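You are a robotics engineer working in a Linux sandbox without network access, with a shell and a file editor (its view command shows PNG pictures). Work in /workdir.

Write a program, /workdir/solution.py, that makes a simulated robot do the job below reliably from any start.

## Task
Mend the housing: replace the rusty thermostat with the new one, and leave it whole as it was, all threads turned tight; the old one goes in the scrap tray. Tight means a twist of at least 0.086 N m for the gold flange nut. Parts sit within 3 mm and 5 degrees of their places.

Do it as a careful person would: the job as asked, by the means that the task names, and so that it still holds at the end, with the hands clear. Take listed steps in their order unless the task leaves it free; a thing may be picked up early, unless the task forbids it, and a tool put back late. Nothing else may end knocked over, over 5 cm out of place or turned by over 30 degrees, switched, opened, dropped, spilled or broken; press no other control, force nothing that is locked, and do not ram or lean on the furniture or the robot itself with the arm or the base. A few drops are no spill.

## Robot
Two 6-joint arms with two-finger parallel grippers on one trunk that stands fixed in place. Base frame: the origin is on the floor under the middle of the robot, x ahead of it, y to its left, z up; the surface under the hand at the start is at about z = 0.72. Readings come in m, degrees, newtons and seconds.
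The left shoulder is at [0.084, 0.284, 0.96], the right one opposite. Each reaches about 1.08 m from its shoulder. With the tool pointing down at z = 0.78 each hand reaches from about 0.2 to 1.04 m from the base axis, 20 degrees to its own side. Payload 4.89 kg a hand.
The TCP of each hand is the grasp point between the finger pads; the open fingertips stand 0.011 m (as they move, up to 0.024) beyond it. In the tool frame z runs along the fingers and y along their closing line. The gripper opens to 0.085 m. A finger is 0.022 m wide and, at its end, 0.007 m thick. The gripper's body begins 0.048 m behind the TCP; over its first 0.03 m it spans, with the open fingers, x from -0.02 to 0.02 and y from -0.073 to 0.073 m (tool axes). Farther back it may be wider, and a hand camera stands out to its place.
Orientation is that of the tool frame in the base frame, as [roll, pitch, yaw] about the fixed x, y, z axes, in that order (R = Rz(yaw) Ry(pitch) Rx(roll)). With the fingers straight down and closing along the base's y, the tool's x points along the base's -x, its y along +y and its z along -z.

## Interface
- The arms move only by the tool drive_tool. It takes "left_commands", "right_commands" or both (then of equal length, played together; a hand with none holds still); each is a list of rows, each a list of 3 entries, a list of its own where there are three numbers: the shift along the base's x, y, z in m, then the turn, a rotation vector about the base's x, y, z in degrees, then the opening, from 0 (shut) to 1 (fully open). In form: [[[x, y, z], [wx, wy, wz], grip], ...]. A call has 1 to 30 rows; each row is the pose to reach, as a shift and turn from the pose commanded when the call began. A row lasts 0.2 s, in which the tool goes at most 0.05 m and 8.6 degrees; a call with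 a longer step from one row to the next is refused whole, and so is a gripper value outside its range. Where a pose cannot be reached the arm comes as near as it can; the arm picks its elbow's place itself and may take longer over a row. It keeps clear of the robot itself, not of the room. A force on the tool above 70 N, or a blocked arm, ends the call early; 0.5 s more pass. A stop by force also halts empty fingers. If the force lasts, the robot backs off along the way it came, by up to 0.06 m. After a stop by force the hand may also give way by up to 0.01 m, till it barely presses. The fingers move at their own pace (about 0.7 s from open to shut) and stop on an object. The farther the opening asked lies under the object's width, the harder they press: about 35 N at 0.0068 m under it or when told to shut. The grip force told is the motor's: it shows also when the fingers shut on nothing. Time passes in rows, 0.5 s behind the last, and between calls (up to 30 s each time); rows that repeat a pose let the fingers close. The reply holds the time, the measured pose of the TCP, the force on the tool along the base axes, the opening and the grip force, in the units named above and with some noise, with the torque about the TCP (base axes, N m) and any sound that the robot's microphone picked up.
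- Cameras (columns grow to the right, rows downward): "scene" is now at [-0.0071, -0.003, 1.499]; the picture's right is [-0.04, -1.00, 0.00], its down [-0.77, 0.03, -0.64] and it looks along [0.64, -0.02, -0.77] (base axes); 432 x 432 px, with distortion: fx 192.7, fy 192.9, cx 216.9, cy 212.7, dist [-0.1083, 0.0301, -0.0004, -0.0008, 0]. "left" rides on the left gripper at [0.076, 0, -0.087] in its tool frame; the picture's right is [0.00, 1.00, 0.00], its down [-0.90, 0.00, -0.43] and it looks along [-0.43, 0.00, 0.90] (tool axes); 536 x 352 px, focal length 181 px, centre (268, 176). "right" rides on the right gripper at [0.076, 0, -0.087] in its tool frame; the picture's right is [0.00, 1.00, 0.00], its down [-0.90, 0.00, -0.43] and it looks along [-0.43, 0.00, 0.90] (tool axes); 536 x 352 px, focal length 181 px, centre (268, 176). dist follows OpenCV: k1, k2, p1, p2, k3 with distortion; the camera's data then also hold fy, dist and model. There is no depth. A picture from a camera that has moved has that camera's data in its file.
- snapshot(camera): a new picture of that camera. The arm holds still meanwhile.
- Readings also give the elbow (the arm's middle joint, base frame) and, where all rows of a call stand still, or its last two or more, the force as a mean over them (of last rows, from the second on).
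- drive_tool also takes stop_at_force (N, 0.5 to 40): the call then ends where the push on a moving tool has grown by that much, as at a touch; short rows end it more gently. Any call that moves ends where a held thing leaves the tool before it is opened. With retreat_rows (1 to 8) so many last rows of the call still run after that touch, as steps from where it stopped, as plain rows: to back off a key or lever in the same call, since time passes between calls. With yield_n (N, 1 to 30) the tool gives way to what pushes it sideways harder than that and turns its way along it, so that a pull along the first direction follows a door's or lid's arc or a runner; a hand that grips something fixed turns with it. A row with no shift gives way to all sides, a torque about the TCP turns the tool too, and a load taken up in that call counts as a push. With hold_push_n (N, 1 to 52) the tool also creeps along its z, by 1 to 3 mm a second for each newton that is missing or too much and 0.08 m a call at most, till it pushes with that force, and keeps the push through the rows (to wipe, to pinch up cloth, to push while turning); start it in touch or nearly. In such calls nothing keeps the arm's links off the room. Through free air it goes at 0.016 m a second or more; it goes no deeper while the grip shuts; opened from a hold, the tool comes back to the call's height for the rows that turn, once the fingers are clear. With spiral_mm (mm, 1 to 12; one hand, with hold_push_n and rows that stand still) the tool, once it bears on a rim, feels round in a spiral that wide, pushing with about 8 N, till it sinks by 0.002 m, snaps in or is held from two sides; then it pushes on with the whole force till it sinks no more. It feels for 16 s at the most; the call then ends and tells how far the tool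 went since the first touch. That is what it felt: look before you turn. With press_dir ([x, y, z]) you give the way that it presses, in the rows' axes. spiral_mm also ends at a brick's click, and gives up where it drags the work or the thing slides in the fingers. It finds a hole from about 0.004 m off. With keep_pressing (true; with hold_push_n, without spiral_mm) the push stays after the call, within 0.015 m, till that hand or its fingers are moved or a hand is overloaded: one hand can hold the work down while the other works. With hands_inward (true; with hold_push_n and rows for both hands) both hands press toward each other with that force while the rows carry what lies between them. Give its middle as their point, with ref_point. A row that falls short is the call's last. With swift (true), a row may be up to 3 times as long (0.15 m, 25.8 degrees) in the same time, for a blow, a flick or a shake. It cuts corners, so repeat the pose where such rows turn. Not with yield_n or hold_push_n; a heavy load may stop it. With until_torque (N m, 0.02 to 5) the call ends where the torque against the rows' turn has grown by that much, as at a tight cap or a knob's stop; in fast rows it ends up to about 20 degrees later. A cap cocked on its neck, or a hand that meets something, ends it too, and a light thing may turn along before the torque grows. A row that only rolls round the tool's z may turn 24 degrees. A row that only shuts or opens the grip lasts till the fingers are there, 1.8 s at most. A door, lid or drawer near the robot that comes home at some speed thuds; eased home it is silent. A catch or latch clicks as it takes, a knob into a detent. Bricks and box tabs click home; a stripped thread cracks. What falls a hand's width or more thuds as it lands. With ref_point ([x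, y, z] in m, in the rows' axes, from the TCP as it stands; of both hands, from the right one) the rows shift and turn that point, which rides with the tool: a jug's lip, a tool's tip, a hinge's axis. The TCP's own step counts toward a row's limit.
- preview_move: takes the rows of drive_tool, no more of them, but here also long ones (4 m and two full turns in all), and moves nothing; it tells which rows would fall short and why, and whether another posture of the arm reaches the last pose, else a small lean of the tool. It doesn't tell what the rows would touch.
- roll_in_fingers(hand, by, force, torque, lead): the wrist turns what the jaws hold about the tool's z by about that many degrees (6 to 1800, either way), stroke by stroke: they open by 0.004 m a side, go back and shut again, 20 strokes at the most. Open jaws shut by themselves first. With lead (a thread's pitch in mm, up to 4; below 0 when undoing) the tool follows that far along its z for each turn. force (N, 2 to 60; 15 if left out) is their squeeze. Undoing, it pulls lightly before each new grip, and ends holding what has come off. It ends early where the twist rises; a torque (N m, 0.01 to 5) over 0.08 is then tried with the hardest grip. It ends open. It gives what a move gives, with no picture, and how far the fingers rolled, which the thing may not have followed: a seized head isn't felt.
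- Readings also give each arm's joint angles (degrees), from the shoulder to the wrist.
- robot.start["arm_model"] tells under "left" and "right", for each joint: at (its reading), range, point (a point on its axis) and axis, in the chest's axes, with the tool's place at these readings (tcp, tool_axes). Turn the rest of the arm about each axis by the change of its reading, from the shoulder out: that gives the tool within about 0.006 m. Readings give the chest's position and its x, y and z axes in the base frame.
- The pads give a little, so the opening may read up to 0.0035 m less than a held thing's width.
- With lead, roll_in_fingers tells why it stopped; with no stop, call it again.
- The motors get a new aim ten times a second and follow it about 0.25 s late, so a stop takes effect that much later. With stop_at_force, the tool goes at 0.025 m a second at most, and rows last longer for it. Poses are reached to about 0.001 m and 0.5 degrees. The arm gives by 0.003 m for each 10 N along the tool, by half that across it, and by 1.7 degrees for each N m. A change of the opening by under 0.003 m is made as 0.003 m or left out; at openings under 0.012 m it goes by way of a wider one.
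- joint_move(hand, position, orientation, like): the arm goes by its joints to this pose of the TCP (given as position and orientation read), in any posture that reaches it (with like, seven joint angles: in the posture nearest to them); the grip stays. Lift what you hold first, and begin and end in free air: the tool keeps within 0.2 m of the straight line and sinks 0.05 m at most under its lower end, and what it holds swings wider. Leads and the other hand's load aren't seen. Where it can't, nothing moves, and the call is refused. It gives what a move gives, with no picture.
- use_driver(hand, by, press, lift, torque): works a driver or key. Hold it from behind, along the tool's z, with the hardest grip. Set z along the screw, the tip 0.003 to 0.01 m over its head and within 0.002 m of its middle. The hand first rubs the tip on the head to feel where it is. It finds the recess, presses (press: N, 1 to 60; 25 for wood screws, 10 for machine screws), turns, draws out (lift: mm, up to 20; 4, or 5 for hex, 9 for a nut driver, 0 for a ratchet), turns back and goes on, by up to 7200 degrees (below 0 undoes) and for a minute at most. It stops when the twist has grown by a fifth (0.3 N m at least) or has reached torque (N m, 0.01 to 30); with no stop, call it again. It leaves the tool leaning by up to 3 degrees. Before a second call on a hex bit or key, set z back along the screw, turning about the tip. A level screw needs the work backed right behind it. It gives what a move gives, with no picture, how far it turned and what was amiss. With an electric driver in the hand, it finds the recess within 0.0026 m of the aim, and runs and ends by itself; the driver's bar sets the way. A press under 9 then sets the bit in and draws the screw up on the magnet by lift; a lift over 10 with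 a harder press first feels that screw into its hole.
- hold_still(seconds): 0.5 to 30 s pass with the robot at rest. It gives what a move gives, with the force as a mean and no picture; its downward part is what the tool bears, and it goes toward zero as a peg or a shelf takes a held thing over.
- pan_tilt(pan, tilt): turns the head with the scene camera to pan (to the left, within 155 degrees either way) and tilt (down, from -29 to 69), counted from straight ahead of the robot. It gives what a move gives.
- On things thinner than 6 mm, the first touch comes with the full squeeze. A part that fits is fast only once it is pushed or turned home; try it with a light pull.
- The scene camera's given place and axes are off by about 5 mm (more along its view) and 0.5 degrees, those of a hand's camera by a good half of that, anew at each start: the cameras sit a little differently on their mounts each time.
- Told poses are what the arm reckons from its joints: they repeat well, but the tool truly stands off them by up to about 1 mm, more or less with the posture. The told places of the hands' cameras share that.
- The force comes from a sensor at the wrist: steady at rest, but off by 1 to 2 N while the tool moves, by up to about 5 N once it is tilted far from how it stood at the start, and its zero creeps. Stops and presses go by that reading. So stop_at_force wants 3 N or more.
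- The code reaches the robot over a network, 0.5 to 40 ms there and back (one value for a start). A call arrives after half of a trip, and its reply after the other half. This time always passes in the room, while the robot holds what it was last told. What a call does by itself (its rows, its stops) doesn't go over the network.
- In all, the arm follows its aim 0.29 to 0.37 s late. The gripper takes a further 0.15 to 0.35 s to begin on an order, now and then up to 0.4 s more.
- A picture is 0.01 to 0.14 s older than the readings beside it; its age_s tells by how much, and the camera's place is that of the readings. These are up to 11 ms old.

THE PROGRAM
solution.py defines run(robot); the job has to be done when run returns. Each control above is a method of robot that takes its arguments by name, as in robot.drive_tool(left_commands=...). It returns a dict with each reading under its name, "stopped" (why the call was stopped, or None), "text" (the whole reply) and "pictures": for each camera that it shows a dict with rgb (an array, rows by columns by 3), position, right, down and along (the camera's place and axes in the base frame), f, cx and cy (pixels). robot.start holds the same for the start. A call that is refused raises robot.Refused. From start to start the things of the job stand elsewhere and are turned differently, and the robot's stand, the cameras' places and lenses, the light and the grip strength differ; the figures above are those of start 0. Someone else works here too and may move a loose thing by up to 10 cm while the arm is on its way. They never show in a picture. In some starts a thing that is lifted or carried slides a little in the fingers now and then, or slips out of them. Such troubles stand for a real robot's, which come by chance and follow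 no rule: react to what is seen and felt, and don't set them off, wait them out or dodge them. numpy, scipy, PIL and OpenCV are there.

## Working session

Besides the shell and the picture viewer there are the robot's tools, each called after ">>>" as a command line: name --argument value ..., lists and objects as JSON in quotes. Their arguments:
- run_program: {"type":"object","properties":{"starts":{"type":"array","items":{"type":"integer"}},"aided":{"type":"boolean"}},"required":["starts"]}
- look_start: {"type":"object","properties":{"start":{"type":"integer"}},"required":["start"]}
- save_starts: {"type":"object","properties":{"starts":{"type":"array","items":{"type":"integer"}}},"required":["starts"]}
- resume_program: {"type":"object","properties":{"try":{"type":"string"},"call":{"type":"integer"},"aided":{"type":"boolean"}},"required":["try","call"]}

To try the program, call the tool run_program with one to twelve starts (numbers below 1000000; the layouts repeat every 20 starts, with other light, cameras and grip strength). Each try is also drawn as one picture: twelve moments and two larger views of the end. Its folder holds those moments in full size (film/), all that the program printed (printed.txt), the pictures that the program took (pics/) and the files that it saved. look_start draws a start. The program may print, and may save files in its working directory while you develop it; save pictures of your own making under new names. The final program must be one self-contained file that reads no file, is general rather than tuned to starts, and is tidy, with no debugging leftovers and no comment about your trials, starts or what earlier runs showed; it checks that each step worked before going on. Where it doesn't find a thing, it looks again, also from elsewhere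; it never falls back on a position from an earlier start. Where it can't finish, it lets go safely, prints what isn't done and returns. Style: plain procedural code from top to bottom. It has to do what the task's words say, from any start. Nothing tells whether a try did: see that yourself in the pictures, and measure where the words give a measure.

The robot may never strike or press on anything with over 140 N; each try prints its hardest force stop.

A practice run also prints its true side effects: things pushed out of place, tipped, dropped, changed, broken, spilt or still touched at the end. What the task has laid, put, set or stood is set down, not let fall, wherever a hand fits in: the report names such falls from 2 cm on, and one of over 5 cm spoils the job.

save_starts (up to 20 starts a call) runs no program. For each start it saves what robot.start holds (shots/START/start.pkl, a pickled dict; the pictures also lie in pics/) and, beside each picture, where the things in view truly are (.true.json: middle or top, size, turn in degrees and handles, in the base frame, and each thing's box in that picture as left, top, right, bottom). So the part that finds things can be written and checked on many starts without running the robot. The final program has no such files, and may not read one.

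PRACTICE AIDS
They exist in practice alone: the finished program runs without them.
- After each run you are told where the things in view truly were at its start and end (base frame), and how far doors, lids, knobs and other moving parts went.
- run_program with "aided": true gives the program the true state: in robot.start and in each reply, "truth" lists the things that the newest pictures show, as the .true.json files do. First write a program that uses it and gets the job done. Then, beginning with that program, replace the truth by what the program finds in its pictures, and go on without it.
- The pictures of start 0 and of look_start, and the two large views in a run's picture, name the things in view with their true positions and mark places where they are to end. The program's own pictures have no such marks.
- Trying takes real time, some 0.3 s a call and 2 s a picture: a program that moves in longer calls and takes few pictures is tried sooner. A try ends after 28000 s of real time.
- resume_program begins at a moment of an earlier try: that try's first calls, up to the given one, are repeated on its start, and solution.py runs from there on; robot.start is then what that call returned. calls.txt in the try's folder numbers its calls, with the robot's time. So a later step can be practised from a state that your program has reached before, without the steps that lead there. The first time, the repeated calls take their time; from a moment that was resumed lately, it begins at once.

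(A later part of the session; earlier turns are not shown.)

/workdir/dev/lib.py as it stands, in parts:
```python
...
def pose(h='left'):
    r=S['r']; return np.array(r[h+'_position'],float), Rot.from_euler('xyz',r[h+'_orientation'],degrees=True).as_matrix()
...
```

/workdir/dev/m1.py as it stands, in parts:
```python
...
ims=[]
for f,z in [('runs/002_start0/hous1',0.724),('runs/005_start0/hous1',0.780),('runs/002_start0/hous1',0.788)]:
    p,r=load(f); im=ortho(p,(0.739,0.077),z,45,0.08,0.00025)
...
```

View /workdir/pics/b.png

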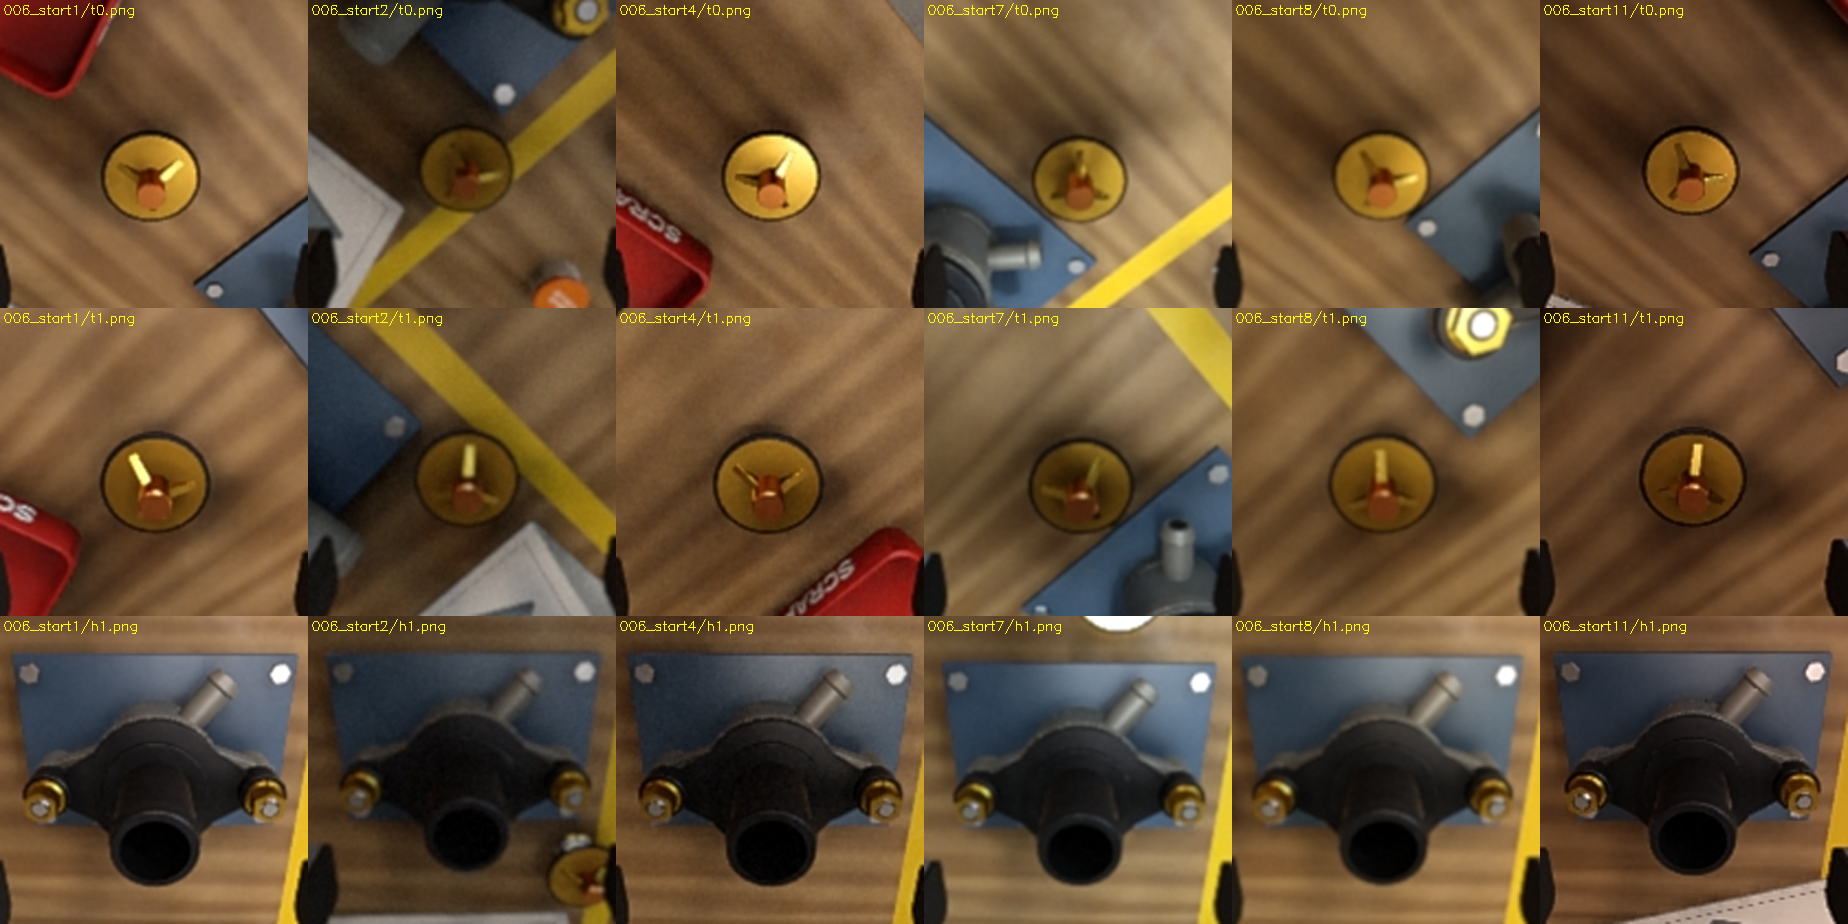

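```bash
cd /workdir; cat > dev/p1_head.py <<'E'
"""Replace the rusty thermostat in the housing with the new one.

The left hand does the work and its camera finds everything. Lengths are in metres and
angles in degrees; the shapes of the parts are given in millimetres. A pose is a pair of a
position and a rotation matrix, and a part's origin is the middle of its underside.
"""
import cv2
import numpy as np
from scipy.optimize import least_squares
from scipy.spatial.transform import Rotation

UP = np.array([0.0, 0.0, 1.0])
BENCH_HEIGHT = 0.72
FULL_OPENING = 0.085
CAMERA_IN_TOOL = np.array([0.076, 0.0, -0.087])
CAMERA_SLANT = 25.5

STUD_OFFSET = 0.050
FLANGE_HEIGHT = 0.060
NUT_SEAT_HEIGHT = 0.074
THERMOSTAT_SEAT_HEIGHT = 0.028
PITCH = 0.00125

state = {}


class Unfinished(Exception):
    """A step could not be done."""


# ---------------------------------------------------------------- geometry and shapes

def spin(yaw):
    return Rotation.from_euler("z", yaw, degrees=True).as_matrix()


def turn(vector):
    return Rotation.from_rotvec(vector, degrees=True).as_matrix()


def heading(yaw):
    return spin(yaw)[:, 0]


def wrap(angle, period=360.0):
    return (angle + period / 2) % period - period / 2


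def yaw_of(rotation):
    return np.degrees(np.arctan2(rotation[1, 0] - rotation[0, 1], rotation[0, 0] + rotation[1, 1]))


def tilt_of(rotation):
    return np.degrees(np.arccos(np.clip(rotation[2, 2], -1, 1)))


def place(pose, points):
    return np.asarray(points) @ pose[1].T + pose[0]


def at_height(point, z):
    return np.array([point[0], point[1], z])


def gap(a, b):
    return float(np.hypot(a[0] - b[0], a[1] - b[1]))


def ring(radius, z, x=0.0, sides=32):
    a = np.arange(sides) * 2 * np.pi / sides
    return np.c_[x + radius * np.cos(a), radius * np.sin(a), np.full(sides, z)] / 1000


def drum(radius, low, high, x=0.0, sides=32):
    return np.r_[ring(radius, low, x, sides), ring(radius, high, x, sides)]


def block(xs, ys, zs):
    return np.array([[x, y, z] for x in xs for y in ys for z in zs]) / 1000


def flange(low, high):
    web = np.r_[drum(25, low, high), drum(10, low, high, -50), drum(10, low, high, 50)]
    return [drum(34, low, high), web]


# A layer is a colour that stands out, the convex pieces that have it, and those that hide it.
OUTLET_PIECES = flange(0, 8) + [drum(11, 0, 14, -50), drum(11, 0, 14, 50), drum(15, 8, 58), drum(16.5, 50, 54)]
OUTLET = [("dark", OUTLET_PIECES, [])]

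NUT_PIECES = [drum(8.5, 0, 2, sides=24), drum(7.5, 2, 11, sides=6)]
NUT = [("gold", NUT_PIECES, [])]

PIN, RIM, SPRING = drum(7, 32, 51), drum(26, 28, 32, sides=48), drum(14, 0, 28)
THERMOSTAT = [("light", [ring(24, 32, sides=48)], [PIN]), ("dark", [RIM], [PIN, SPRING]), ("copper", [PIN], [])]

PLATE = block((-80, 80), (-55, 55), (0, 4))
TOWER = [drum(36, 0, 70), block((-63, 63), (-14, 14), (45, 88)), drum(19, 60, 120)]
ROUND_NUTS = [drum(r, 74 + low, 74 + high, x) for x in (-50, 50) for r, low, high in ((8.5, 0, 2), (7, 2, 11))]
HOUSING = [("cool", [PLATE], TOWER), ("gold", ROUND_NUTS, [drum(17, 70, 118)])]
E
cat > dev/p2_see.py <<'E'


# ---------------------------------------------------------------- pictures

def wood_colour(rgb):
    """The bench's colour: the commonest warm colour in a picture that shows much of it."""
    pixels = cv2.blur(rgb.astype(np.float32), (3, 3))[:230:2, ::2].reshape(-1, 3) + 1
    pixels = pixels[(pixels[:, 1] > 35) & (pixels[:, 0] < 250)]
    tone = np.log(pixels[:, :2] / pixels[:, 1:])
    grey = np.percentile(tone.sum(1), 5)
    warm = (tone.sum(1) > max(grey + 0.3, 0.35)) & (tone[:, 0] > 0) & (tone[:, 0] < 0.85) & (tone[:, 1] > 0.1)
    if warm.sum() < 500:
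        return None
    middle = np.median(tone[warm], axis=0)
    for _ in range(5):
        near = warm & (np.abs(tone - middle).max(1) < 0.1)
        if near.any():
            middle = np.median(tone[near], axis=0)
            warm = near | warm
    return np.median(pixels[near if near.any() else warm], axis=0)


def ramp(value, low, high):
    return np.clip((value - low) / (high - low), 0, 1).astype(np.float32)


def colour_maps(rgb):
    """Maps of how much each pixel looks like each material, with the wood as the reference."""
    scaled = cv2.GaussianBlur(rgb.astype(np.float32), (0, 0), 0.6) / state["wood"].astype(np.float32)
    red, green, blue = np.moveaxis(scaled, 2, 0)
    redness = np.log((red + 0.06) / (green + 0.06))
    blueness = np.log((blue + 0.06) / (green + 0.06))
    woody = (np.abs(redness) < 0.15) & (np.abs(blueness) < 0.2) & (green > 0.25)
    level = float(np.median(green[woody])) if woody.sum() > 2000 else 1.0
    light = (red + green) / (2 * level)
    glare = ramp(rgb[..., :2].min(2), 235, 250) * ramp(-blueness, -0.35, -0.2)
    return {"light": np.log(light + 0.15),
            "dark": 1 - ramp(light, 0.0, 1.0),
            "cool": (blue - red) / level,
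            "gold": np.maximum(ramp(-blueness, 0.1, 0.6), glare),
            "copper": ramp(redness, 0.1, 0.5),
            "is wood": woody.astype(np.float32),
            "is plate": ramp(blueness - redness, 0.45, 0.7) * ramp(light, 0.2, 0.35) * ramp(light, 2.0, 1.7),
            "is red": ramp(redness, 0.45, 0.7)}


def finger_mask(shape, opening):
    """Where the gripper itself shows in its camera's picture."""
    inner = 1420 * opening / 2
    top = np.interp(opening, [0, 0.03, 0.05, 0.085], [193, 193, 195, 203])
    side = np.array([[0, 296], [inner * 1.1 - 2, 296], [inner - 3, top + 20], [inner - 3, top], [inner + 24, top],
                     [inner + 42, top + 33], [inner + 85, top + 40], [270, top + 125], [270, 360], [0, 360]])
    mask = np.zeros(shape, np.uint8)
    for sign in (1, -1):
        cv2.fillPoly(mask, [np.round(side * [sign, 1] + [shape[1] / 2, 0]).astype(np.int32)], 1)
    return mask


def make_view(picture, opening):
    view = colour_maps(picture["rgb"])
    view.update(position=np.array(picture["position"], float), f=picture["f"],
                axes=np.array([picture["right"], picture["down"], picture["along"]], float),
                centre=np.array([picture["cx"], picture["cy"]]) - 0.5,
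                clear=1 - finger_mask(picture["rgb"].shape[:2], opening).astype(np.float32))
    return view


def camera(view, mount=None):
    """The camera's place and axes, corrected for how it sits on its mount."""
    mount = state["mount"] if mount is None else mount
    return view["position"] + mount[:3] @ view["axes"] / 1000, turn(mount[3:]) @ view["axes"]


def project(view, points, mount=None):
    position, axes = camera(view, mount)
    local = (np.asarray(points) - position) @ axes.T
    return view["centre"] + view["f"] * local[..., :2] / np.maximum(local[..., 2:], 0.005)


def sample(image, pixels):
    pixels = np.asarray(pixels, np.float32)
    grid = pixels.reshape(-1, pixels.shape[-2], 2)
    return cv2.remap(image, grid[..., 0], grid[..., 1], cv2.INTER_LINEAR).reshape(pixels.shape[:-1])


def plan_grid(centre, half, cell, z):
    steps = np.arange(-round(half / cell), round(half / cell) + 1) * cell
    x, y = np.meshgrid(centre[0] + steps, centre[1] + steps)
    return np.dstack([x, y, np.full_like(x, z)])


def plan(views, name, grid):
    """A colour map as seen from above on a level plane, averaged over the views that show it."""
    total, seen = np.zeros((2,) + grid.shape[:2], np.float32)
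    for view in views:
        pixels = project(view, grid)
        clear = sample(view["clear"], pixels)
        total += clear * sample(view[name], pixels)
        seen += clear
    return total / np.maximum(seen, 1e-3)


def average(image, kernel):
    kernel = kernel.astype(np.float32)
    return cv2.filter2D(image, -1, kernel / kernel.sum(), borderType=cv2.BORDER_CONSTANT)


def kernel_axes(half, cell, yaw=0.0):
    local = plan_grid((0, 0), half, cell, 0) @ spin(yaw)
    return local[..., 0], local[..., 1]


def peak(score, grid):
    index = np.unravel_index(np.argmax(score), score.shape)
    return float(score[index]), grid[index].copy()


# ---------------------------------------------------------------- fitting shapes to edges

def outline(view, pieces, hiding, pose):
    """Points on the visible outline of convex pieces, with outward normals in the picture."""
    every = pieces + hiding
    flat = [project(view, place(pose, piece)).astype(np.float32) for piece in every]
    hulls = [cv2.convexHull(pixels, returnPoints=False)[:, 0] for pixels in flat]
    sides = []
    for pixels, hull in zip(flat, hulls):
        along = np.roll(pixels[hull], -1, 0) - pixels[hull]
        length = np.linalg.norm(along, axis=1) + 1e-6
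        sides.append((pixels[hull], np.c_[along[:, 1], -along[:, 0]] / length[:, None], length))
    points, normals = [], []
    for i, piece in enumerate(pieces):
        _, normal, length = sides[i]
        ends = np.cumsum(length)
        stations = np.arange(0.75, min(ends[-1], 3000), 1.5)
        side = np.searchsorted(ends, stations)
        share = ((ends[side] - stations) / length[side])[:, None]
        point = piece[hulls[i][side]] * share + piece[np.roll(hulls[i], -1)[side]] * (1 - share)
        pixels = project(view, place(pose, point))
        keep = np.ones(len(point), bool)
        for j, (corner, outward, _) in enumerate(sides):
            if j != i:
                outside = (pixels @ outward.T - (corner * outward).sum(1)).max(1)
                keep &= outside > (0.1 if j < len(pieces) else 1.5)
        points.append(point[keep])
        normals.append(normal[side][keep])
    return np.concatenate(points), np.concatenate(normals)


def find_edges(view, layer, pose, reach):
    """For the outline of a layer: the edge next to each point in the picture, and its weight."""
    colour, pieces, hiding = layer
    points, normals = outline(view, pieces, hiding, pose)
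    if len(points):
        pixels = project(view, place(pose, points))
        keep = sample(view["clear"], pixels) > 0.99
        points, normals, pixels = points[keep], normals[keep], pixels[keep]
    if not len(points):
        return None
    steps = np.arange(-reach - 1, reach + 1.01, 0.25)
    profile = sample(view[colour], pixels[:, None] + steps[None, :, None] * normals[:, None])
    fall = profile[:, :-6] - profile[:, 6:]
    best = np.argmax(fall[:, 1:-1], axis=1) + 1
    before, top, after = (fall[np.arange(len(best)), best + k] for k in (-1, 0, 1))
    crest = (top >= before) & (top >= after)
    offset = steps[3:-3][best] + 0.25 * np.clip((after - before) / (2 * (2 * top - before - after) + 1e-6), -1, 1)
    return points, normals, pixels + offset[:, None] * normals, crest * ramp(top, 0.04, 0.2)


def nudged(pose, change):
    return pose[0] + change[:3] / 1000, turn(change[3:6]) @ pose[1]


def refine(views, layers, pose, freedom, reaches=(4, 2.5, 1.5, 1.5), calibrate=False):
    """Fit a shape to the edges in the views.

    freedom tells how far the pose may be off along x, y, z (mm) and about them (degrees).
    Returns the pose and the share of the outline that then lies on an edge.
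    """
    spread = np.r_[freedom, [3, 3, 3, 0.3, 0.3, 0.3] if calibrate else []]
    free = spread > 0
    values, support = np.zeros(len(spread)), 0.0
    for reach in reaches:
        edges = [(view, find_edges(view, layer, nudged(pose, values), reach)) for view in views for layer in layers]
        edges = [(view, found) for view, found in edges if found is not None]
        if not edges:
            return pose, 0.0
        weight = np.concatenate([found[3] for _, found in edges])

        def misses(unknown):
            values[free] = unknown
            moved, mount = nudged(pose, values), values[6:] if calibrate else None
            return np.concatenate([((project(view, place(moved, points), mount) - edge) * normals).sum(1)
                                   for view, (points, normals, edge, _) in edges])

        def residuals(unknown):
            scale = reach / 4
            miss = misses(unknown)
            return np.r_[np.sqrt(weight * np.log1p((miss / scale) ** 2)) * np.sign(miss) * scale,
                         unknown / spread[free]]

        solution = least_squares(residuals, values[free], x_scale=spread[free], max_nfev=12).x
        support = float(np.mean((np.abs(misses(solution)) < 0.8) * weight))
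        if calibrate:
            state["mount"] = values[6:].copy()
    return nudged(pose, values), support


# ---------------------------------------------------------------- finding things

def spot_housing(views, around):
    """The blue base plate: a rectangle of its size with bare wood all round."""
    cell = 0.003
    grid = plan_grid(around, 0.5, cell, state["bench"] + 0.004)
    plate, wood = plan(views, "is plate", grid), plan(views, "is wood", grid)
    best = (0.0, None)
    for yaw in range(0, 180, 4):
        x, y = kernel_axes(0.12, cell, yaw)
        outside = np.maximum(np.abs(x) - 0.080, np.abs(y) - 0.055)
        inner, outer = (outside < -0.001) & (outside > -0.016), (outside > 0.001) & (outside < 0.014)
        score, position = peak(average(plate, inner) * average(wood, outer), grid)
        if score > best[0]:
            best = (score, (at_height(position, state["bench"]), spin(yaw)))
    return best


def spot_tray(views, around):
    """The red square of the scrap tray."""
    cell = 0.003
    grid = plan_grid(around, 0.5, cell, state["bench"] + 0.022)
    red = plan(views, "is red", grid)
    best = (0.0, None)
    for yaw in range(0, 90, 5):
        x, y = kernel_axes(0.12, cell, yaw)
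        outside = np.maximum(np.abs(x), np.abs(y)) - 0.060
        score, position = peak(average(red, outside < 0) - average(red, (outside > 0.004) & (outside < 0.02)), grid)
        if score > best[0]:
            best = (score, (at_height(position, state["bench"]), spin(yaw)))
    return best
E
cat > dev/common.py <<'E'
import pickle,glob,sys,time,os
exec(open('/workdir/dev/p1_head.py').read()); exec(open('/workdir/dev/p2_see.py').read())
np.set_printoptions(precision=2,suppress=True,linewidth=200)
def load(f):
    return pickle.load(open(f if f.endswith('.pkl') else f+'.pkl','rb'))
def V(f):
    p,r=load(f); v=make_view(p,r['left_grip_width']); v['rgb']=p['rgb']; v['r']=r; return v
def truth(r,name): return [t for t in r['truth'] if t['name']==name and 'centre' in t]
def overlay(v,layers,pose,half=60,sc=4,centre=None,gamma=0.7):
    c=np.round(project(v,pose[0] if centre is None else centre)).astype(int)
    pad=cv2.copyMakeBorder(v['rgb'],400,400,400,400,cv2.BORDER_CONSTANT); c=np.clip(c,-200,700)
    im=pad[400+c[1]-half:400+c[1]+half,400+c[0]-half:400+c[0]+half]
    im=cv2.resize((255*(im/255.)**gamma).astype(np.uint8),None,fx=sc,fy=sc,interpolation=cv2.INTER_CUBIC)
    for L,col in zip(layers,[(0,255,0),(255,0,255),(0,255,255),(255,0,0)]):
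        e=find_edges(v,L,pose,1.5)
        if e is None: continue
        for q in project(v,place(pose,e[0])):
            q=(q-(c-half)+0.5)*sc-0.5
            cv2.circle(im,(int(round(q[0])),int(round(q[1]))),0 if sc<4 else 1,col,-1)
    return im
def tile(ims,cols,out='pics/a.png'):
    h=max(i.shape[0] for i in ims); w=max(i.shape[1] for i in ims)
    M=np.zeros((h*((len(ims)+cols-1)//cols),w*cols,3),np.uint8)
    for k,i in enumerate(ims): M[k//cols*h:k//cols*h+i.shape[0],k%cols*w:k%cols*w+i.shape[1]]=i
    cv2.imwrite(out,M[:,:,::-1])
E
cat > dev/t1.py <<'E'
from common import *
ims=[]
for s in range(1,13):
    d=f'runs/006_start{s}/'
    state.update(mount=np.zeros(6),bench=0.72,wood=wood_colour(load(d+'ov0')[0]['rgb']))
    ov=[V(d+'ov0'),V(d+'ov1')]; t=time.time()
    sc,H=spot_housing(ov[:1],(0.65,0.05)); st,Y=spot_tray(ov,H[0])
    Ht=np.array(truth(ov[0]['r'],'coolant outlet')[0]['centre']); Yt=np.array(truth(ov[0]['r'],'scrap tray')[0]['centre'])
    hv=[V(d+f'h{i}') for i in range(3)]
    H2,sup=refine(ov[1:]+hv,HOUSING,H,[10,10,0,0,0,5],(7,5,3,2,1.5,1.5),True)
    print(s,state['wood'].round(),'%.2f'%sc,(H[0]-Ht)[:2]*1000,round(yaw_of(H[1])),'tray %.2f'%st,(Y[0]-Yt)[:2]*1000,'| %.2f'%sup,(H2[0]-Ht)[:2]*1000,'%.2f'%yaw_of(H2[1]),state['mount'],'%.1fs'%(time.time()-t))
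    if s in(1,11):
        for v in hv: ims.append(overlay(v,HOUSING+[('dark',[p+[0,0,0.06] for p in OUTLET_PIECES],[])],H2,80,4,H2[0]+[0,0,0.055]))
tile(ims,3)
E
python3 dev/t1.py
```

```text
Traceback (most recent call last):
  File "/workdir/dev/t1.py", line 6, in <module>
    ov=[V(d+'ov0'),V(d+'ov1')]; t=time.time()
        ~^^^^^^^^^
  File "/workdir/dev/common.py", line 7, in V
    p,r=load(f); v=make_view(p,r['left_grip_width']); v['rgb']=p['rgb']; v['r']=r; return v
                               ~^^^^^^^^^^^^^^^^^^^
KeyError: 'left_grip_width'
```

View /workdir/pics/a.png

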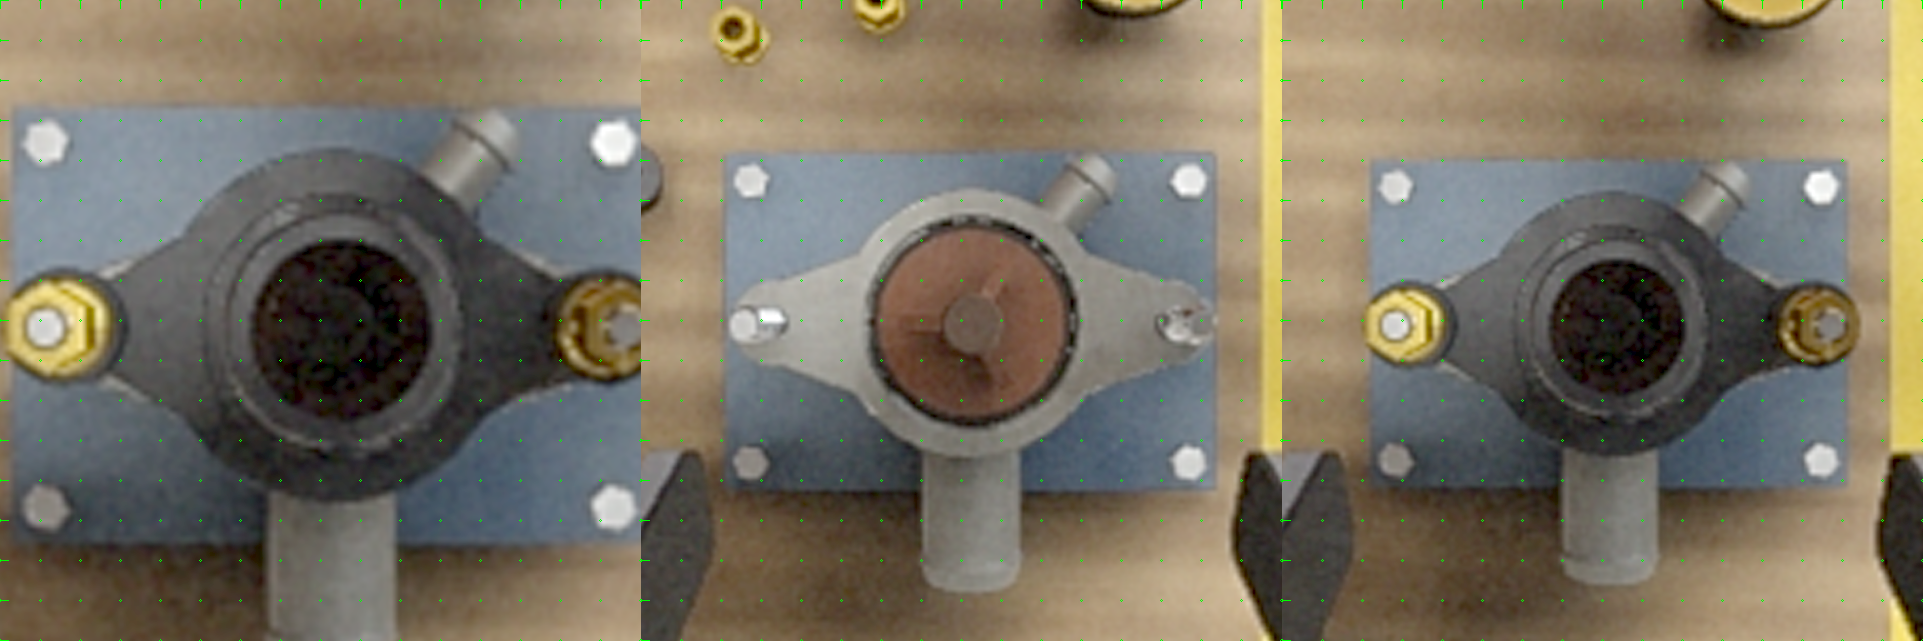

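```bash
cd /workdir; sed -i "s/def V(f):/def V(f,w=0.085):/; s/r\['left_grip_width'\]/r.get('left_grip_width',w)/" dev/common.py; rm pics/a.png; python3 dev/t1.py
```

```text
1 [153. 117.  81.] 0.37 [2. 1.] 44 tray 0.97 [-2. -4.] | 0.68 [1.67 0.15] 44.78 [ 1.59 -0.76  3.85  0.1   0.23  0.05] 1.3s
2 [97. 73. 47.] 0.65 [-3.  1.] 44 tray 0.98 [0. 0.] | 0.66 [ 0.23 -0.72] 44.74 [-1.82  2.54 -4.63  0.07  0.19 -0.24] 1.4s
3 [124.  95.  64.] 0.63 [ 3. -1.] 44 tray 0.98 [ 5. -1.] | 0.67 [0.03 0.83] 44.62 [-0.21 -4.51 -1.2   0.02  0.19  0.06] 1.5s
4 [122.  90.  59.] 0.49 [1. 0.] 44 tray 0.96 [-1. -5.] | 0.67 [-0.74  0.91] 45.08 [ 1.08 -3.1   2.53  0.2   0.17 -0.03] 1.4s
5 [139. 106.  67.] 0.48 [-2. -3.] 44 tray 0.88 [-7. -8.] | 0.67 [-0.84 -0.17] 44.85 [ 3.57 -0.81  7.53  0.13  0.08  0.12] 1.4s
6 [129.  93.  58.] 0.65 [-3. -3.] 44 tray 0.92 [-1. -1.] | 0.65 [ 0.79 -0.21] 44.77 [ 3.42 -0.82 -0.36  0.16  0.16 -0.17] 1.1s
7 [130. 107.  75.] 0.64 [ 3. -5.] 44 tray 0.99 [ 5. -2.] | 0.68 [ 0.37 -0.71] 44.77 [-0.94 -3.11 -4.24 -0.02  0.12  0.01] 1.2s
8 [149. 112.  71.] 0.64 [-3. -3.] 44 tray 0.98 [-1. -6.] | 0.67 [0.91 0.74] 44.97 [ 0.79 -1.07  1.21  0.06 -0.38 -0.05] 1.1s
9 [111.  87.  58.] 0.62 [ 0. -2.] 44 tray 0.97 [ 3. -1.] | 0.66 [-0.4   0.15] 44.68 [ 0.39 -1.1  -4.54 -0.03  0.12 -0.19] 1.4s
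10 [121.  83.  49.] 0.67 [-1. -1.] 44 tray 0.95 [3. 0.] | 0.66 [-0.15  0.41] 44.61 [ 2.23 -3.78 -1.33  0.22  0.39 -0.22] 1.5s
11 [112.  76.  47.] 0.62 [-3.  2.] 44 tray 0.97 [-1. -3.] | 0.67 [0.13 0.49] 44.84 [ 2.31  0.06 -2.29  0.32  0.2  -0.13] 1.4s
12 [122.  90.  58.] 0.56 [-2. -5.] 44 tray 0.93 [-3. -7.] | 0.68 [ 0.47 -0.48] 44.72 [ 3.07 -1.87  1.54  0.07  0.11  0.06] 1.4s
```

View /workdir/pics/a.png

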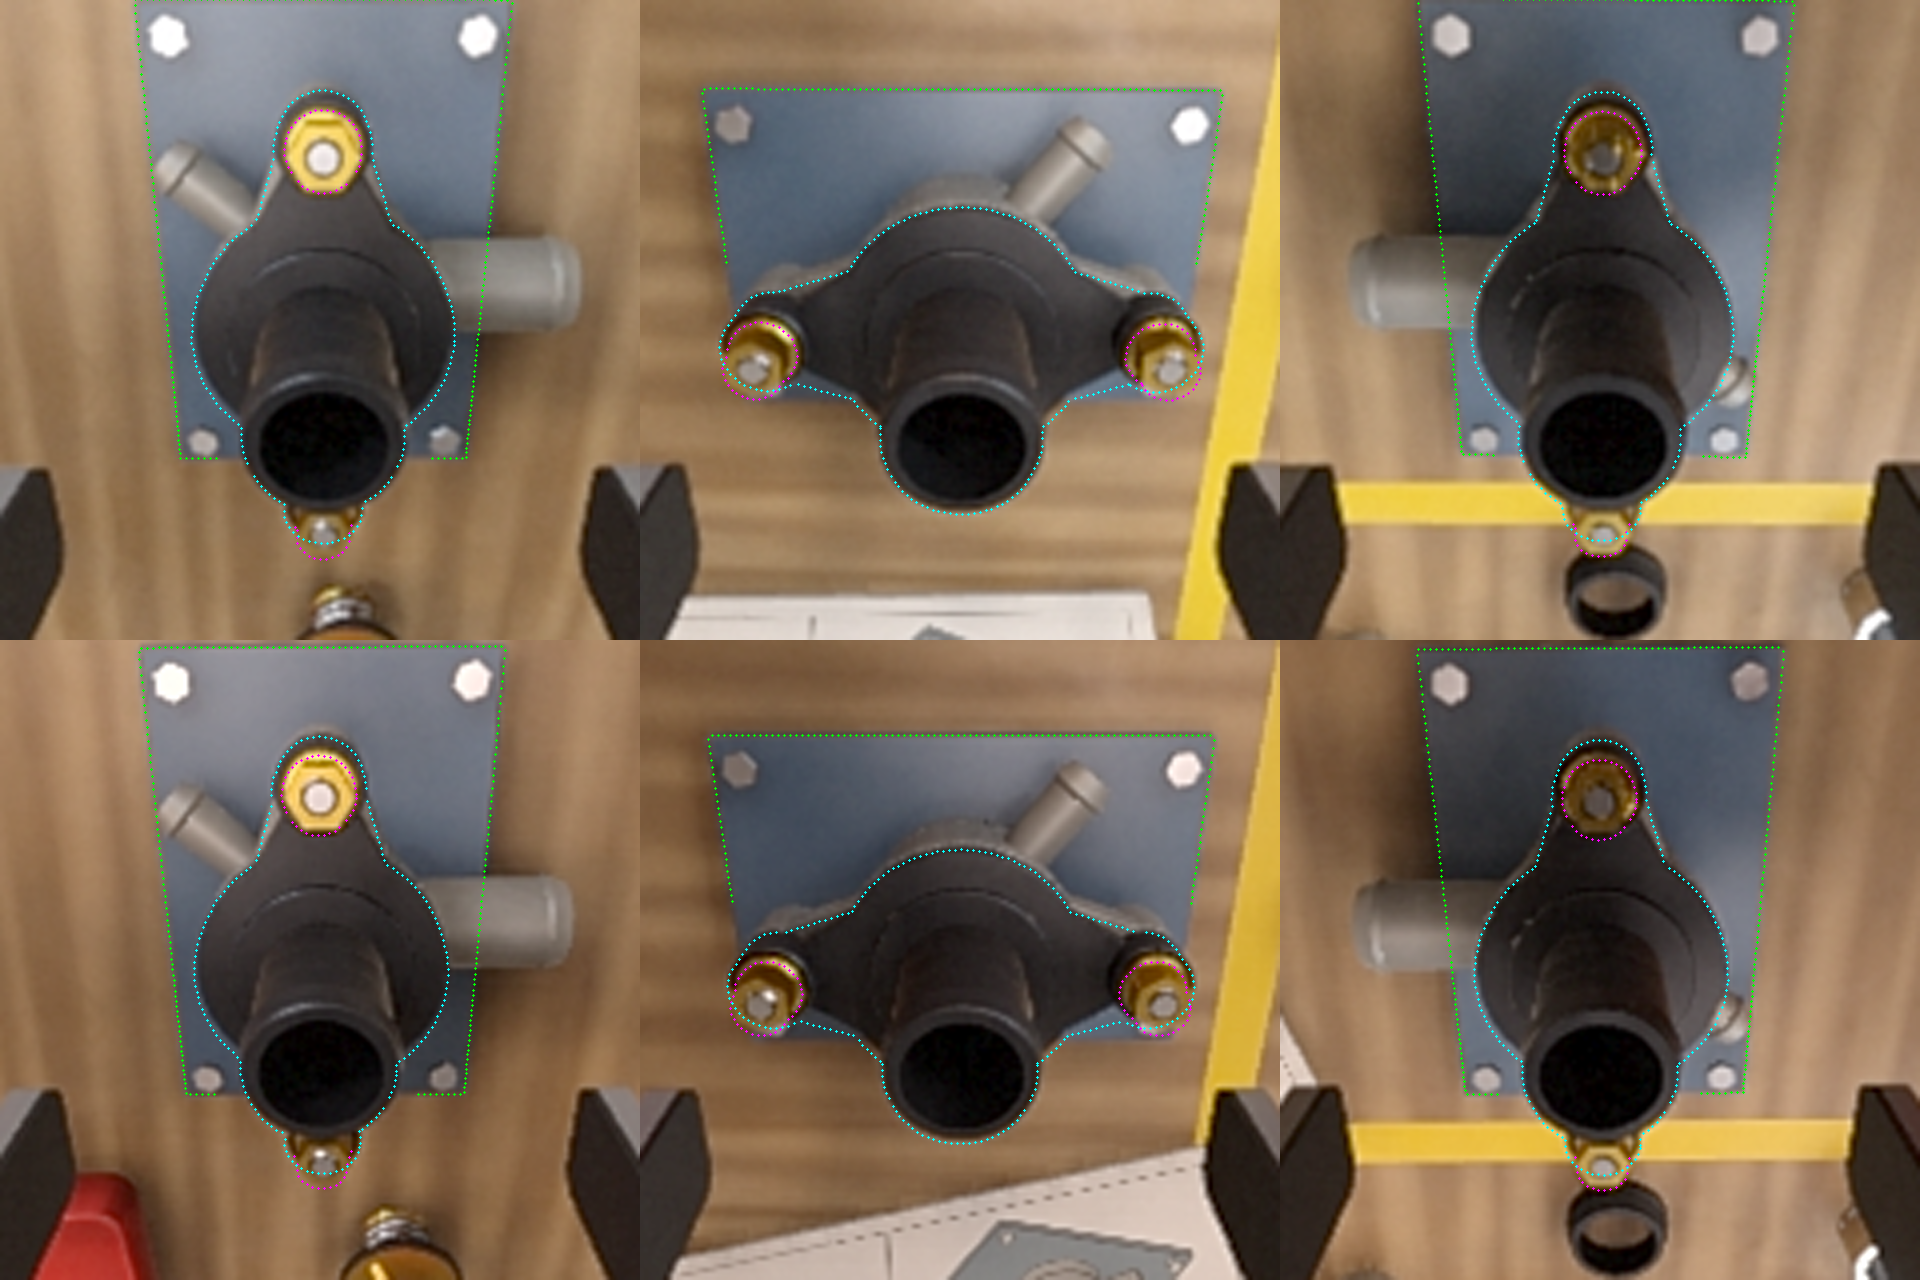

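```bash
cd /workdir; cat > dev/t2.py <<'E'
from common import *
D=[]
for s in range(1,13):
    d=f'runs/006_start{s}/'
    state.update(mount=np.zeros(6),bench=0.72,wood=wood_colour(load(d+'ov0')[0]['rgb']))
    ov=[V(d+'ov1')]; hv=[V(d+f'h{i}') for i in range(3)]; tv=[V(d+'t0'),V(d+'t1')]
    for v in ov+hv+tv:
        for k in('is wood','is plate','is red','rgb'): del v[k]
    Ht=np.array(truth(ov[0]['r'],'coolant outlet')[0]['centre']); Tt=np.array(truth(tv[0]['r'],'new thermostat')[0]['centre'])
    H,_=refine(ov+hv,HOUSING,(at_height(Ht,.72),spin(45)),[10,10,0,0,0,5],(7,5,3,2,1.5,1.5),True)
    D.append(dict(v=ov+hv,tv=tv,H=H,m=state['mount'].copy(),T=(at_height(Tt,.72),np.eye(3)),Tt=Tt))
def joint(build,p0,vk,pk,freedom,cal,names,its=3):
    p=np.array(p0,float)
    for it in range(its):
        A=[];b=[]
        for d in D:
            state['mount']=d['m']; L=build(*p); pose=d[pk]
            # linear system in dims, pose and mount
            Js=[];rs=[]
            for v in d[vk]:
                for li,l in enumerate(L):
                    e=find_edges(v,l,pose,1.5)
                    if e is None: continue
                    P,N,E,W=e; q=project(v,place(pose,P)); r=((q-E)*N).sum(1); w=np.sqrt(W/(1+(r/0.4)**2))
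                    J=[]
                    for k in range(len(p)):
                        pp=p.copy(); pp[k]+=0.3; l2=build(*pp)[li]
                        def sd(l):
                            o=[]
                            for pc in l[1]:
                                f=project(v,place(pose,pc)).astype(np.float32); h=cv2.convexHull(f)
                                o.append([cv2.pointPolygonTest(h,(float(a),float(c)),True) for a,c in q])
                            return np.max(o,0)
                        J.append((sd(l2)-sd(l))/0.3)
                    for k in range(12):
                        ch=np.zeros(12); ch[k]=0.01
                        J.append(((project(v,place(nudged(pose,ch),P),d['m']+ch[6:])-q)*N).sum(1)/0.01)
                    Js.append(np.array(J).T*w[:,None]); rs.append(r*w)
            J=np.vstack(Js); r=np.concatenate(rs); n=len(p)
            sp=np.r_[freedom,[3,3,3,.3,.3,.3] if cal else [0]*6]; fr=sp>0
            B=J[:,n:][:,fr]; cur=np.r_[np.zeros(6),d['m']][fr]
            B2=np.vstack([B,np.diag(1/sp[fr])]); J2=np.vstack([J[:,:n],np.zeros((fr.sum(),n))]); r2=np.r_[r,cur/sp[fr]]
            Pi=np.linalg.pinv(B2); d['tmp']=(Pi,J2,r2,fr)
            A.append(J2-B2@(Pi@J2)); b.append(r2-B2@(Pi@r2))
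        A=np.vstack(A); b=np.concatenate(b)
        dp=-np.linalg.solve(A.T@A+2*np.eye(len(p)),A.T@b); p+=dp
        for d in D:
            Pi,J2,r2,fr=d['tmp']; ch=np.zeros(12); ch[fr]=-Pi@(r2+J2@dp); d[pk]=nudged(d[pk],ch); d['m']=d['m']+ch[6:]
    print(dict(zip(names.split(),p.round(2).tolist())),'rms',np.sqrt(np.mean(b**2)).round(3)); return p
def housing(a,b,t,rf,rh,z0,z1):
    return [("cool",[block((-a,a),(-b,b),(0,t))],TOWER),("gold",[drum(r,lo,hi,x) for x in(-50,50) for r,lo,hi in((rf,z0,z0+2),(rh,z0+2,z1))],[drum(17,70,118)])]
joint(housing,[80,55,4,8.5,7,74,85],'v','H',[10,10,0,0,0,5],True,'a b t rf rh z0 z1',6)
print([round(yaw_of(d['H'][1]),2) for d in D]); print(np.mean([d['m'] for d in D],0),np.std([d['m'] for d in D],0))
def therm(ri,zt,ro,zl,rp,zp):
    PIN=drum(rp,zt,zp)
    return [("light",[ring(ri,zt,sides=48)],[PIN]),("dark",[drum(ro,zl,zt,sides=48)],[PIN,SPRING]),("copper",[PIN],[])]
joint(therm,[24,32,26,28,7,51],'tv','T',[5,5,0,0,0,0],False,'ri zt ro zl rp zp',6)
print([((d['T'][0]-d['Tt'])[:2]*1000).round(1).tolist() for d in D])
def outlet(rf,hf,rw,re,rb,rs,rbead,zb,top,rtop):
    o=[drum(rf,0,hf),np.r_[drum(rw,0,hf),drum(re,0,hf,-50),drum(re,0,hf,50)],drum(rb,0,14,-50),drum(rb,0,14,50),drum(rs,8,50),np.r_[drum(rbead,zb-2,zb),ring(rtop,top)]]
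    return [('dark',[x+[0,0,.06] for x in o],ROUND_NUTS)]
joint(outlet,[34,8,24,10,11,15,16.5,54,58,15],'v','H',[0.01,0.01,0,0,0,0],False,'rf hf rw re rb rs rbead zb top rtop',6)
E
time python3 dev/t2.py
```

```text
{'a': 79.76, 'b': 54.77, 't': 2.94, 'rf': 10.62, 'rh': 7.39, 'z0': 70.89, 'z1': 82.3} rms 0.207
[np.float64(44.75), np.float64(44.73), np.float64(44.57), np.float64(44.87), np.float64(44.72), np.float64(44.72), np.float64(44.7), np.float64(44.9), np.float64(44.7), np.float64(44.55), np.float64(44.66), np.float64(44.63)]
[ 1.05 -2.07  1.56  0.13  0.09 -0.18] [1.49 1.82 3.57 0.11 0.19 0.12]
{'ri': 23.9, 'zt': 27.78, 'ro': 26.34, 'zl': 25.92, 'rp': 6.5, 'zp': 47.66} rms 0.19
[[1.5, -0.9], [0.3, -1.2], [0.5, 0.4], [-0.8, 0.9], [-1.2, -0.7], [0.3, -0.7], [0.6, -0.8], [0.3, 1.1], [0.0, -0.4], [-0.1, 0.0], [0.2, -0.1], [0.7, -0.1]]
{'rf': 34.18, 'hf': 2.72, 'rw': 28.38, 're': 6.16, 'rb': 10.97, 'rs': 15.0, 'rbead': 16.62, 'zb': 53.19, 'top': 55.05, 'rtop': 15.7} rms 0.232
real	0m35.854s
user	0m35.104s
sys	0m0.597s
```

```bash
cd /workdir; sed -i 's/PLATE = block((-80, 80), (-55, 55), (0, 4))/PLATE = block((-80, 80), (-55, 55), (3, 6))/' dev/p1_head.py
python3 - <<'E'
s=open('/workdir/dev/t2.py').read()
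s=s.replace('def housing(a,b,t,rf,rh,z0,z1):','def housing(a,b,t0,t,rf,rh):\n    z0=74;z1=85').replace('(0,t))','(t0,t))').replace("[80,55,4,8.5,7,74,85]","[80,55,3,6,8.5,7]").replace("'a b t rf rh z0 z1'","'a b t0 t rf rh'").replace("[24,32,26,28,7,51]","[24,31,26,29,6.5,51]").replace("[34,8,24,10,11,15,16.5,54,58,15]","[34,6,28,6.5,11,15,16.5,55,58,15]").replace("round(yaw_of(d['H'][1]),2)","round(float(yaw_of(d['H'][1])),2)")
open('/workdir/dev/t2.py','w').write(s)
s=open('/workdir/dev/p2_see.py').read()
s=s.replace('"gold": np.maximum(ramp(-blueness, 0.1, 0.6), glare),','"gold": np.maximum(ramp((green - blue) / (green + 0.6 * level), 0.0, 0.35), glare),')
open('/workdir/dev/p2_see.py','w').write(s)
E
python3 dev/t2.py
```

```text
{'a': 79.66, 'b': 54.77, 't0': 5.56, 't': 5.63, 'rf': 10.62, 'rh': 7.44} rms 0.199
[45.09, 45.01, 44.88, 45.14, 45.03, 45.01, 44.99, 45.16, 45.02, 44.87, 44.96, 44.89]
[ 0.75 -0.41 -0.55  0.03 -0.01  0.1 ] [1.49 1.83 3.54 0.12 0.19 0.13]
{'ri': 23.81, 'zt': 30.82, 'ro': 26.25, 'zl': 28.98, 'rp': 6.46, 'zp': 50.61} rms 0.19
[[1.6, -0.8], [0.3, -1.2], [0.5, 0.4], [-0.8, 0.9], [-1.2, -0.6], [0.3, -0.6], [0.6, -0.8], [0.3, 1.0], [0.1, -0.3], [-0.1, 0.1], [0.2, -0.1], [0.7, -0.1]]
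{'rf': 33.68, 'hf': 6.67, 'rw': 29.42, 're': 4.26, 'rb': 10.71, 'rs': 15.0, 'rbead': 16.59, 'zb': 55.99, 'top': 57.73, 'rtop': 15.75} rms 0.209
```

```bash
cd /workdir; python3 - <<'E'
s=open('/workdir/dev/p1_head.py').read()
a=s.index('def flange'); 
s=s[:a]+'''# A layer is a colour that stands out, the convex pieces that have it, and those that hide it.
OUTLET_PIECES = [drum(33.7, 0, 7), np.r_[drum(29, 0, 7), drum(4.5, 0, 7, -50), drum(4.5, 0, 7, 50)],
                 drum(10.8, 0, 14, -50), drum(10.8, 0, 14, 50), drum(15, 7, 54),
                 np.r_[drum(16.6, 54, 56), ring(15.7, 58)]]
OUTLET = [("dark", OUTLET_PIECES, [])]

NUT_PIECES = [drum(8.5, 0, 2, sides=24), drum(7.5, 2, 11, sides=6)]
NUT = [("gold", NUT_PIECES, [])]

PIN, RIM, SPRING = drum(6.5, 31, 50.7), drum(26.2, 29, 31, sides=48), drum(14, 0, 28)
THERMOSTAT = [("light", [ring(23.8, 31, sides=48)], [PIN]), ("dark", [RIM], [PIN, SPRING]), ("copper", [PIN], [])]

PLATE = block((-79.7, 79.7), (-54.8, 54.8), (5.7,))
TOWER = [drum(36, 0, 70), block((-63, 63), (-14, 14), (45, 88)), drum(19, 60, 120)]
ROUND_NUTS = [drum(r, 74 + low, 74 + high, x) for x in (-50, 50) for r, low, high in ((8.7, 0, 2), (7.3, 2, 11))]
HOUSING = [("cool", [PLATE], TOWER), ("gold", ROUND_NUTS, [drum(17, 70, 118)])]
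'''
open('/workdir/dev/p1_head.py','w').write(s)
E
cat > dev/t3.py <<'E'
from common import *
state.update(mount=np.zeros(6),bench=0.72,wood=wood_colour(load('runs/002_start0/hous0')[0]['rgb']))
hv=[V(f'runs/002_start0/hous{i}') for i in range(6)]
H,sup=refine(hv,HOUSING,(np.array([.739,.077,.72]),spin(45)),[10,10,0,0,0,5],(7,5,3,2,1.5,1.5),True); print(H[0]*1000,yaw_of(H[1]),sup,state['mount'],state['wood'])
ims=[[],[],[]]
def add(v,L,P):
    ims[0].append(overlay(v,L,P,17,7,P[0]+[0,0,.005]))
    for k,n in((1,'gold'),(2,'light')):
        w=dict(v); x=v[n] if n=='gold' else (v[n]+1.9)/3; w['rgb']=np.repeat((np.clip(x,0,1)*255).astype(np.uint8)[...,None],3,2); ims[k].append(overlay(w,[],P,17,7,P[0]+[0,0,.005],1))
for v,x in((hv[0],-.05),(hv[3],.05)):
    add(v,NUT,(place(H,[x,0,.074]),spin(45)))
for f,w,p in (('n2c',.03,(.62,.09,.72)),('n2c',.03,(.645,.1295,.72)),('o4',.05,(.62,.09,.72)),('hous3',.085,(.62,.09,.72)),('n1b',.013,(.7035,.0415,.8228)),('n1a',.013,(.7035,.0418,.8045))):
    v=V('runs/005_start0/'+f,w); v['clear'][:]=1; add(v,NUT,(np.array(p),spin(-15)))
tile(sum(ims,[]),8)
E
python3 dev/t3.py
```

```text
[739.17  78.03 720.  ] 45.33042307558307 0.69875568151474 [-0.43  2.19 -1.29 -0.97  0.23  0.48] [120.78  92.11  59.33]
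```

View /workdir/pics/a.png

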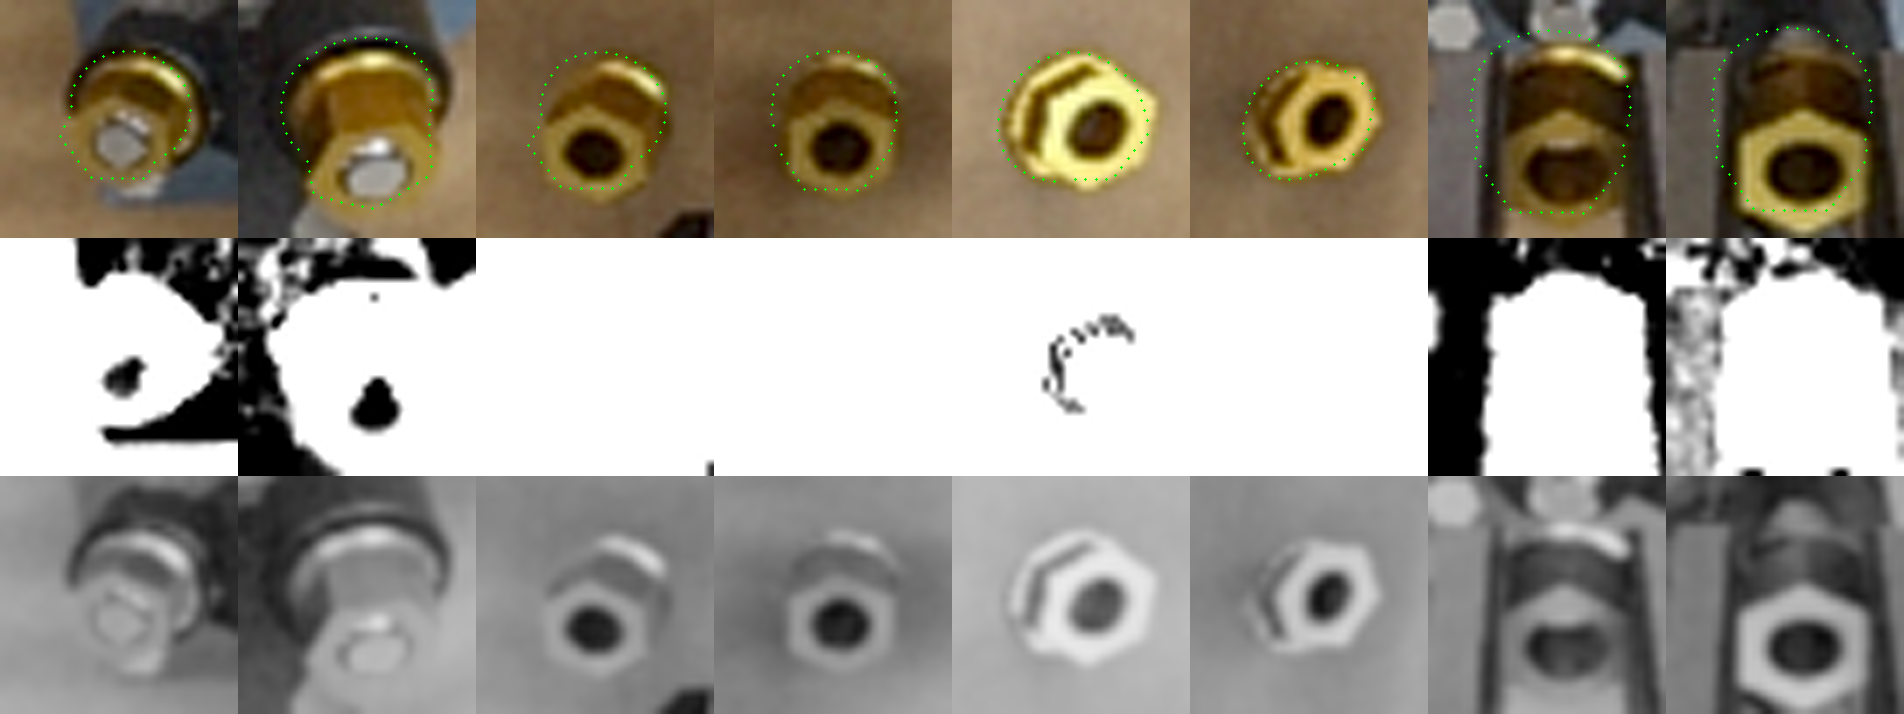

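```bash
cd /workdir; python3 - <<'E'
s=open('/workdir/dev/p2_see.py').read()
s=s.replace('ramp(rgb[..., :2].min(2), 235, 250)','ramp(rgb[..., :2].min(2).astype(float), 235, 250)')
open('/workdir/dev/p2_see.py','w').write(s)
s=open('/workdir/dev/p1_head.py').read()
s=s.replace('a = np.arange(sides) * 2','a = (np.arange(sides) + 0.5) * 2')
open('/workdir/dev/p1_head.py','w').write(s)
E
python3 dev/t2.py;python3 dev/t3.py
```

```text
{'a': 79.54, 'b': 54.69, 't0': 5.65, 't': 5.66, 'rf': 9.33, 'rh': 7.42} rms 0.214
[45.02, 45.01, 44.93, 45.09, 45.07, 44.96, 44.96, 45.14, 44.98, 44.76, 44.97, 44.79]
[ 0.67 -0.09 -0.19 -0.04 -0.02  0.06] [1.56 1.6  3.55 0.11 0.19 0.14]
{'ri': 23.75, 'zt': 30.95, 'ro': 26.19, 'zl': 29.2, 'rp': 6.44, 'zp': 50.74} rms 0.197
[[1.6, -0.9], [0.2, -1.1], [0.4, 0.4], [-0.9, 0.8], [-1.2, -0.7], [0.4, -0.7], [0.6, -0.8], [0.2, 1.1], [0.1, -0.3], [-0.2, -0.1], [0.1, -0.0], [0.7, -0.1]]
{'rf': 33.56, 'hf': 6.92, 'rw': 29.18, 're': 4.21, 'rb': 10.61, 'rs': 15.0, 'rbead': 16.53, 'zb': 56.21, 'top': 58.09, 'rtop': 15.48} rms 0.214
[739.12  78.06 720.  ] 45.20460062697875 0.8108024001121521 [-1.4   1.18 -1.33 -0.75  0.06  0.24] [120.78  92.11  59.33]
```

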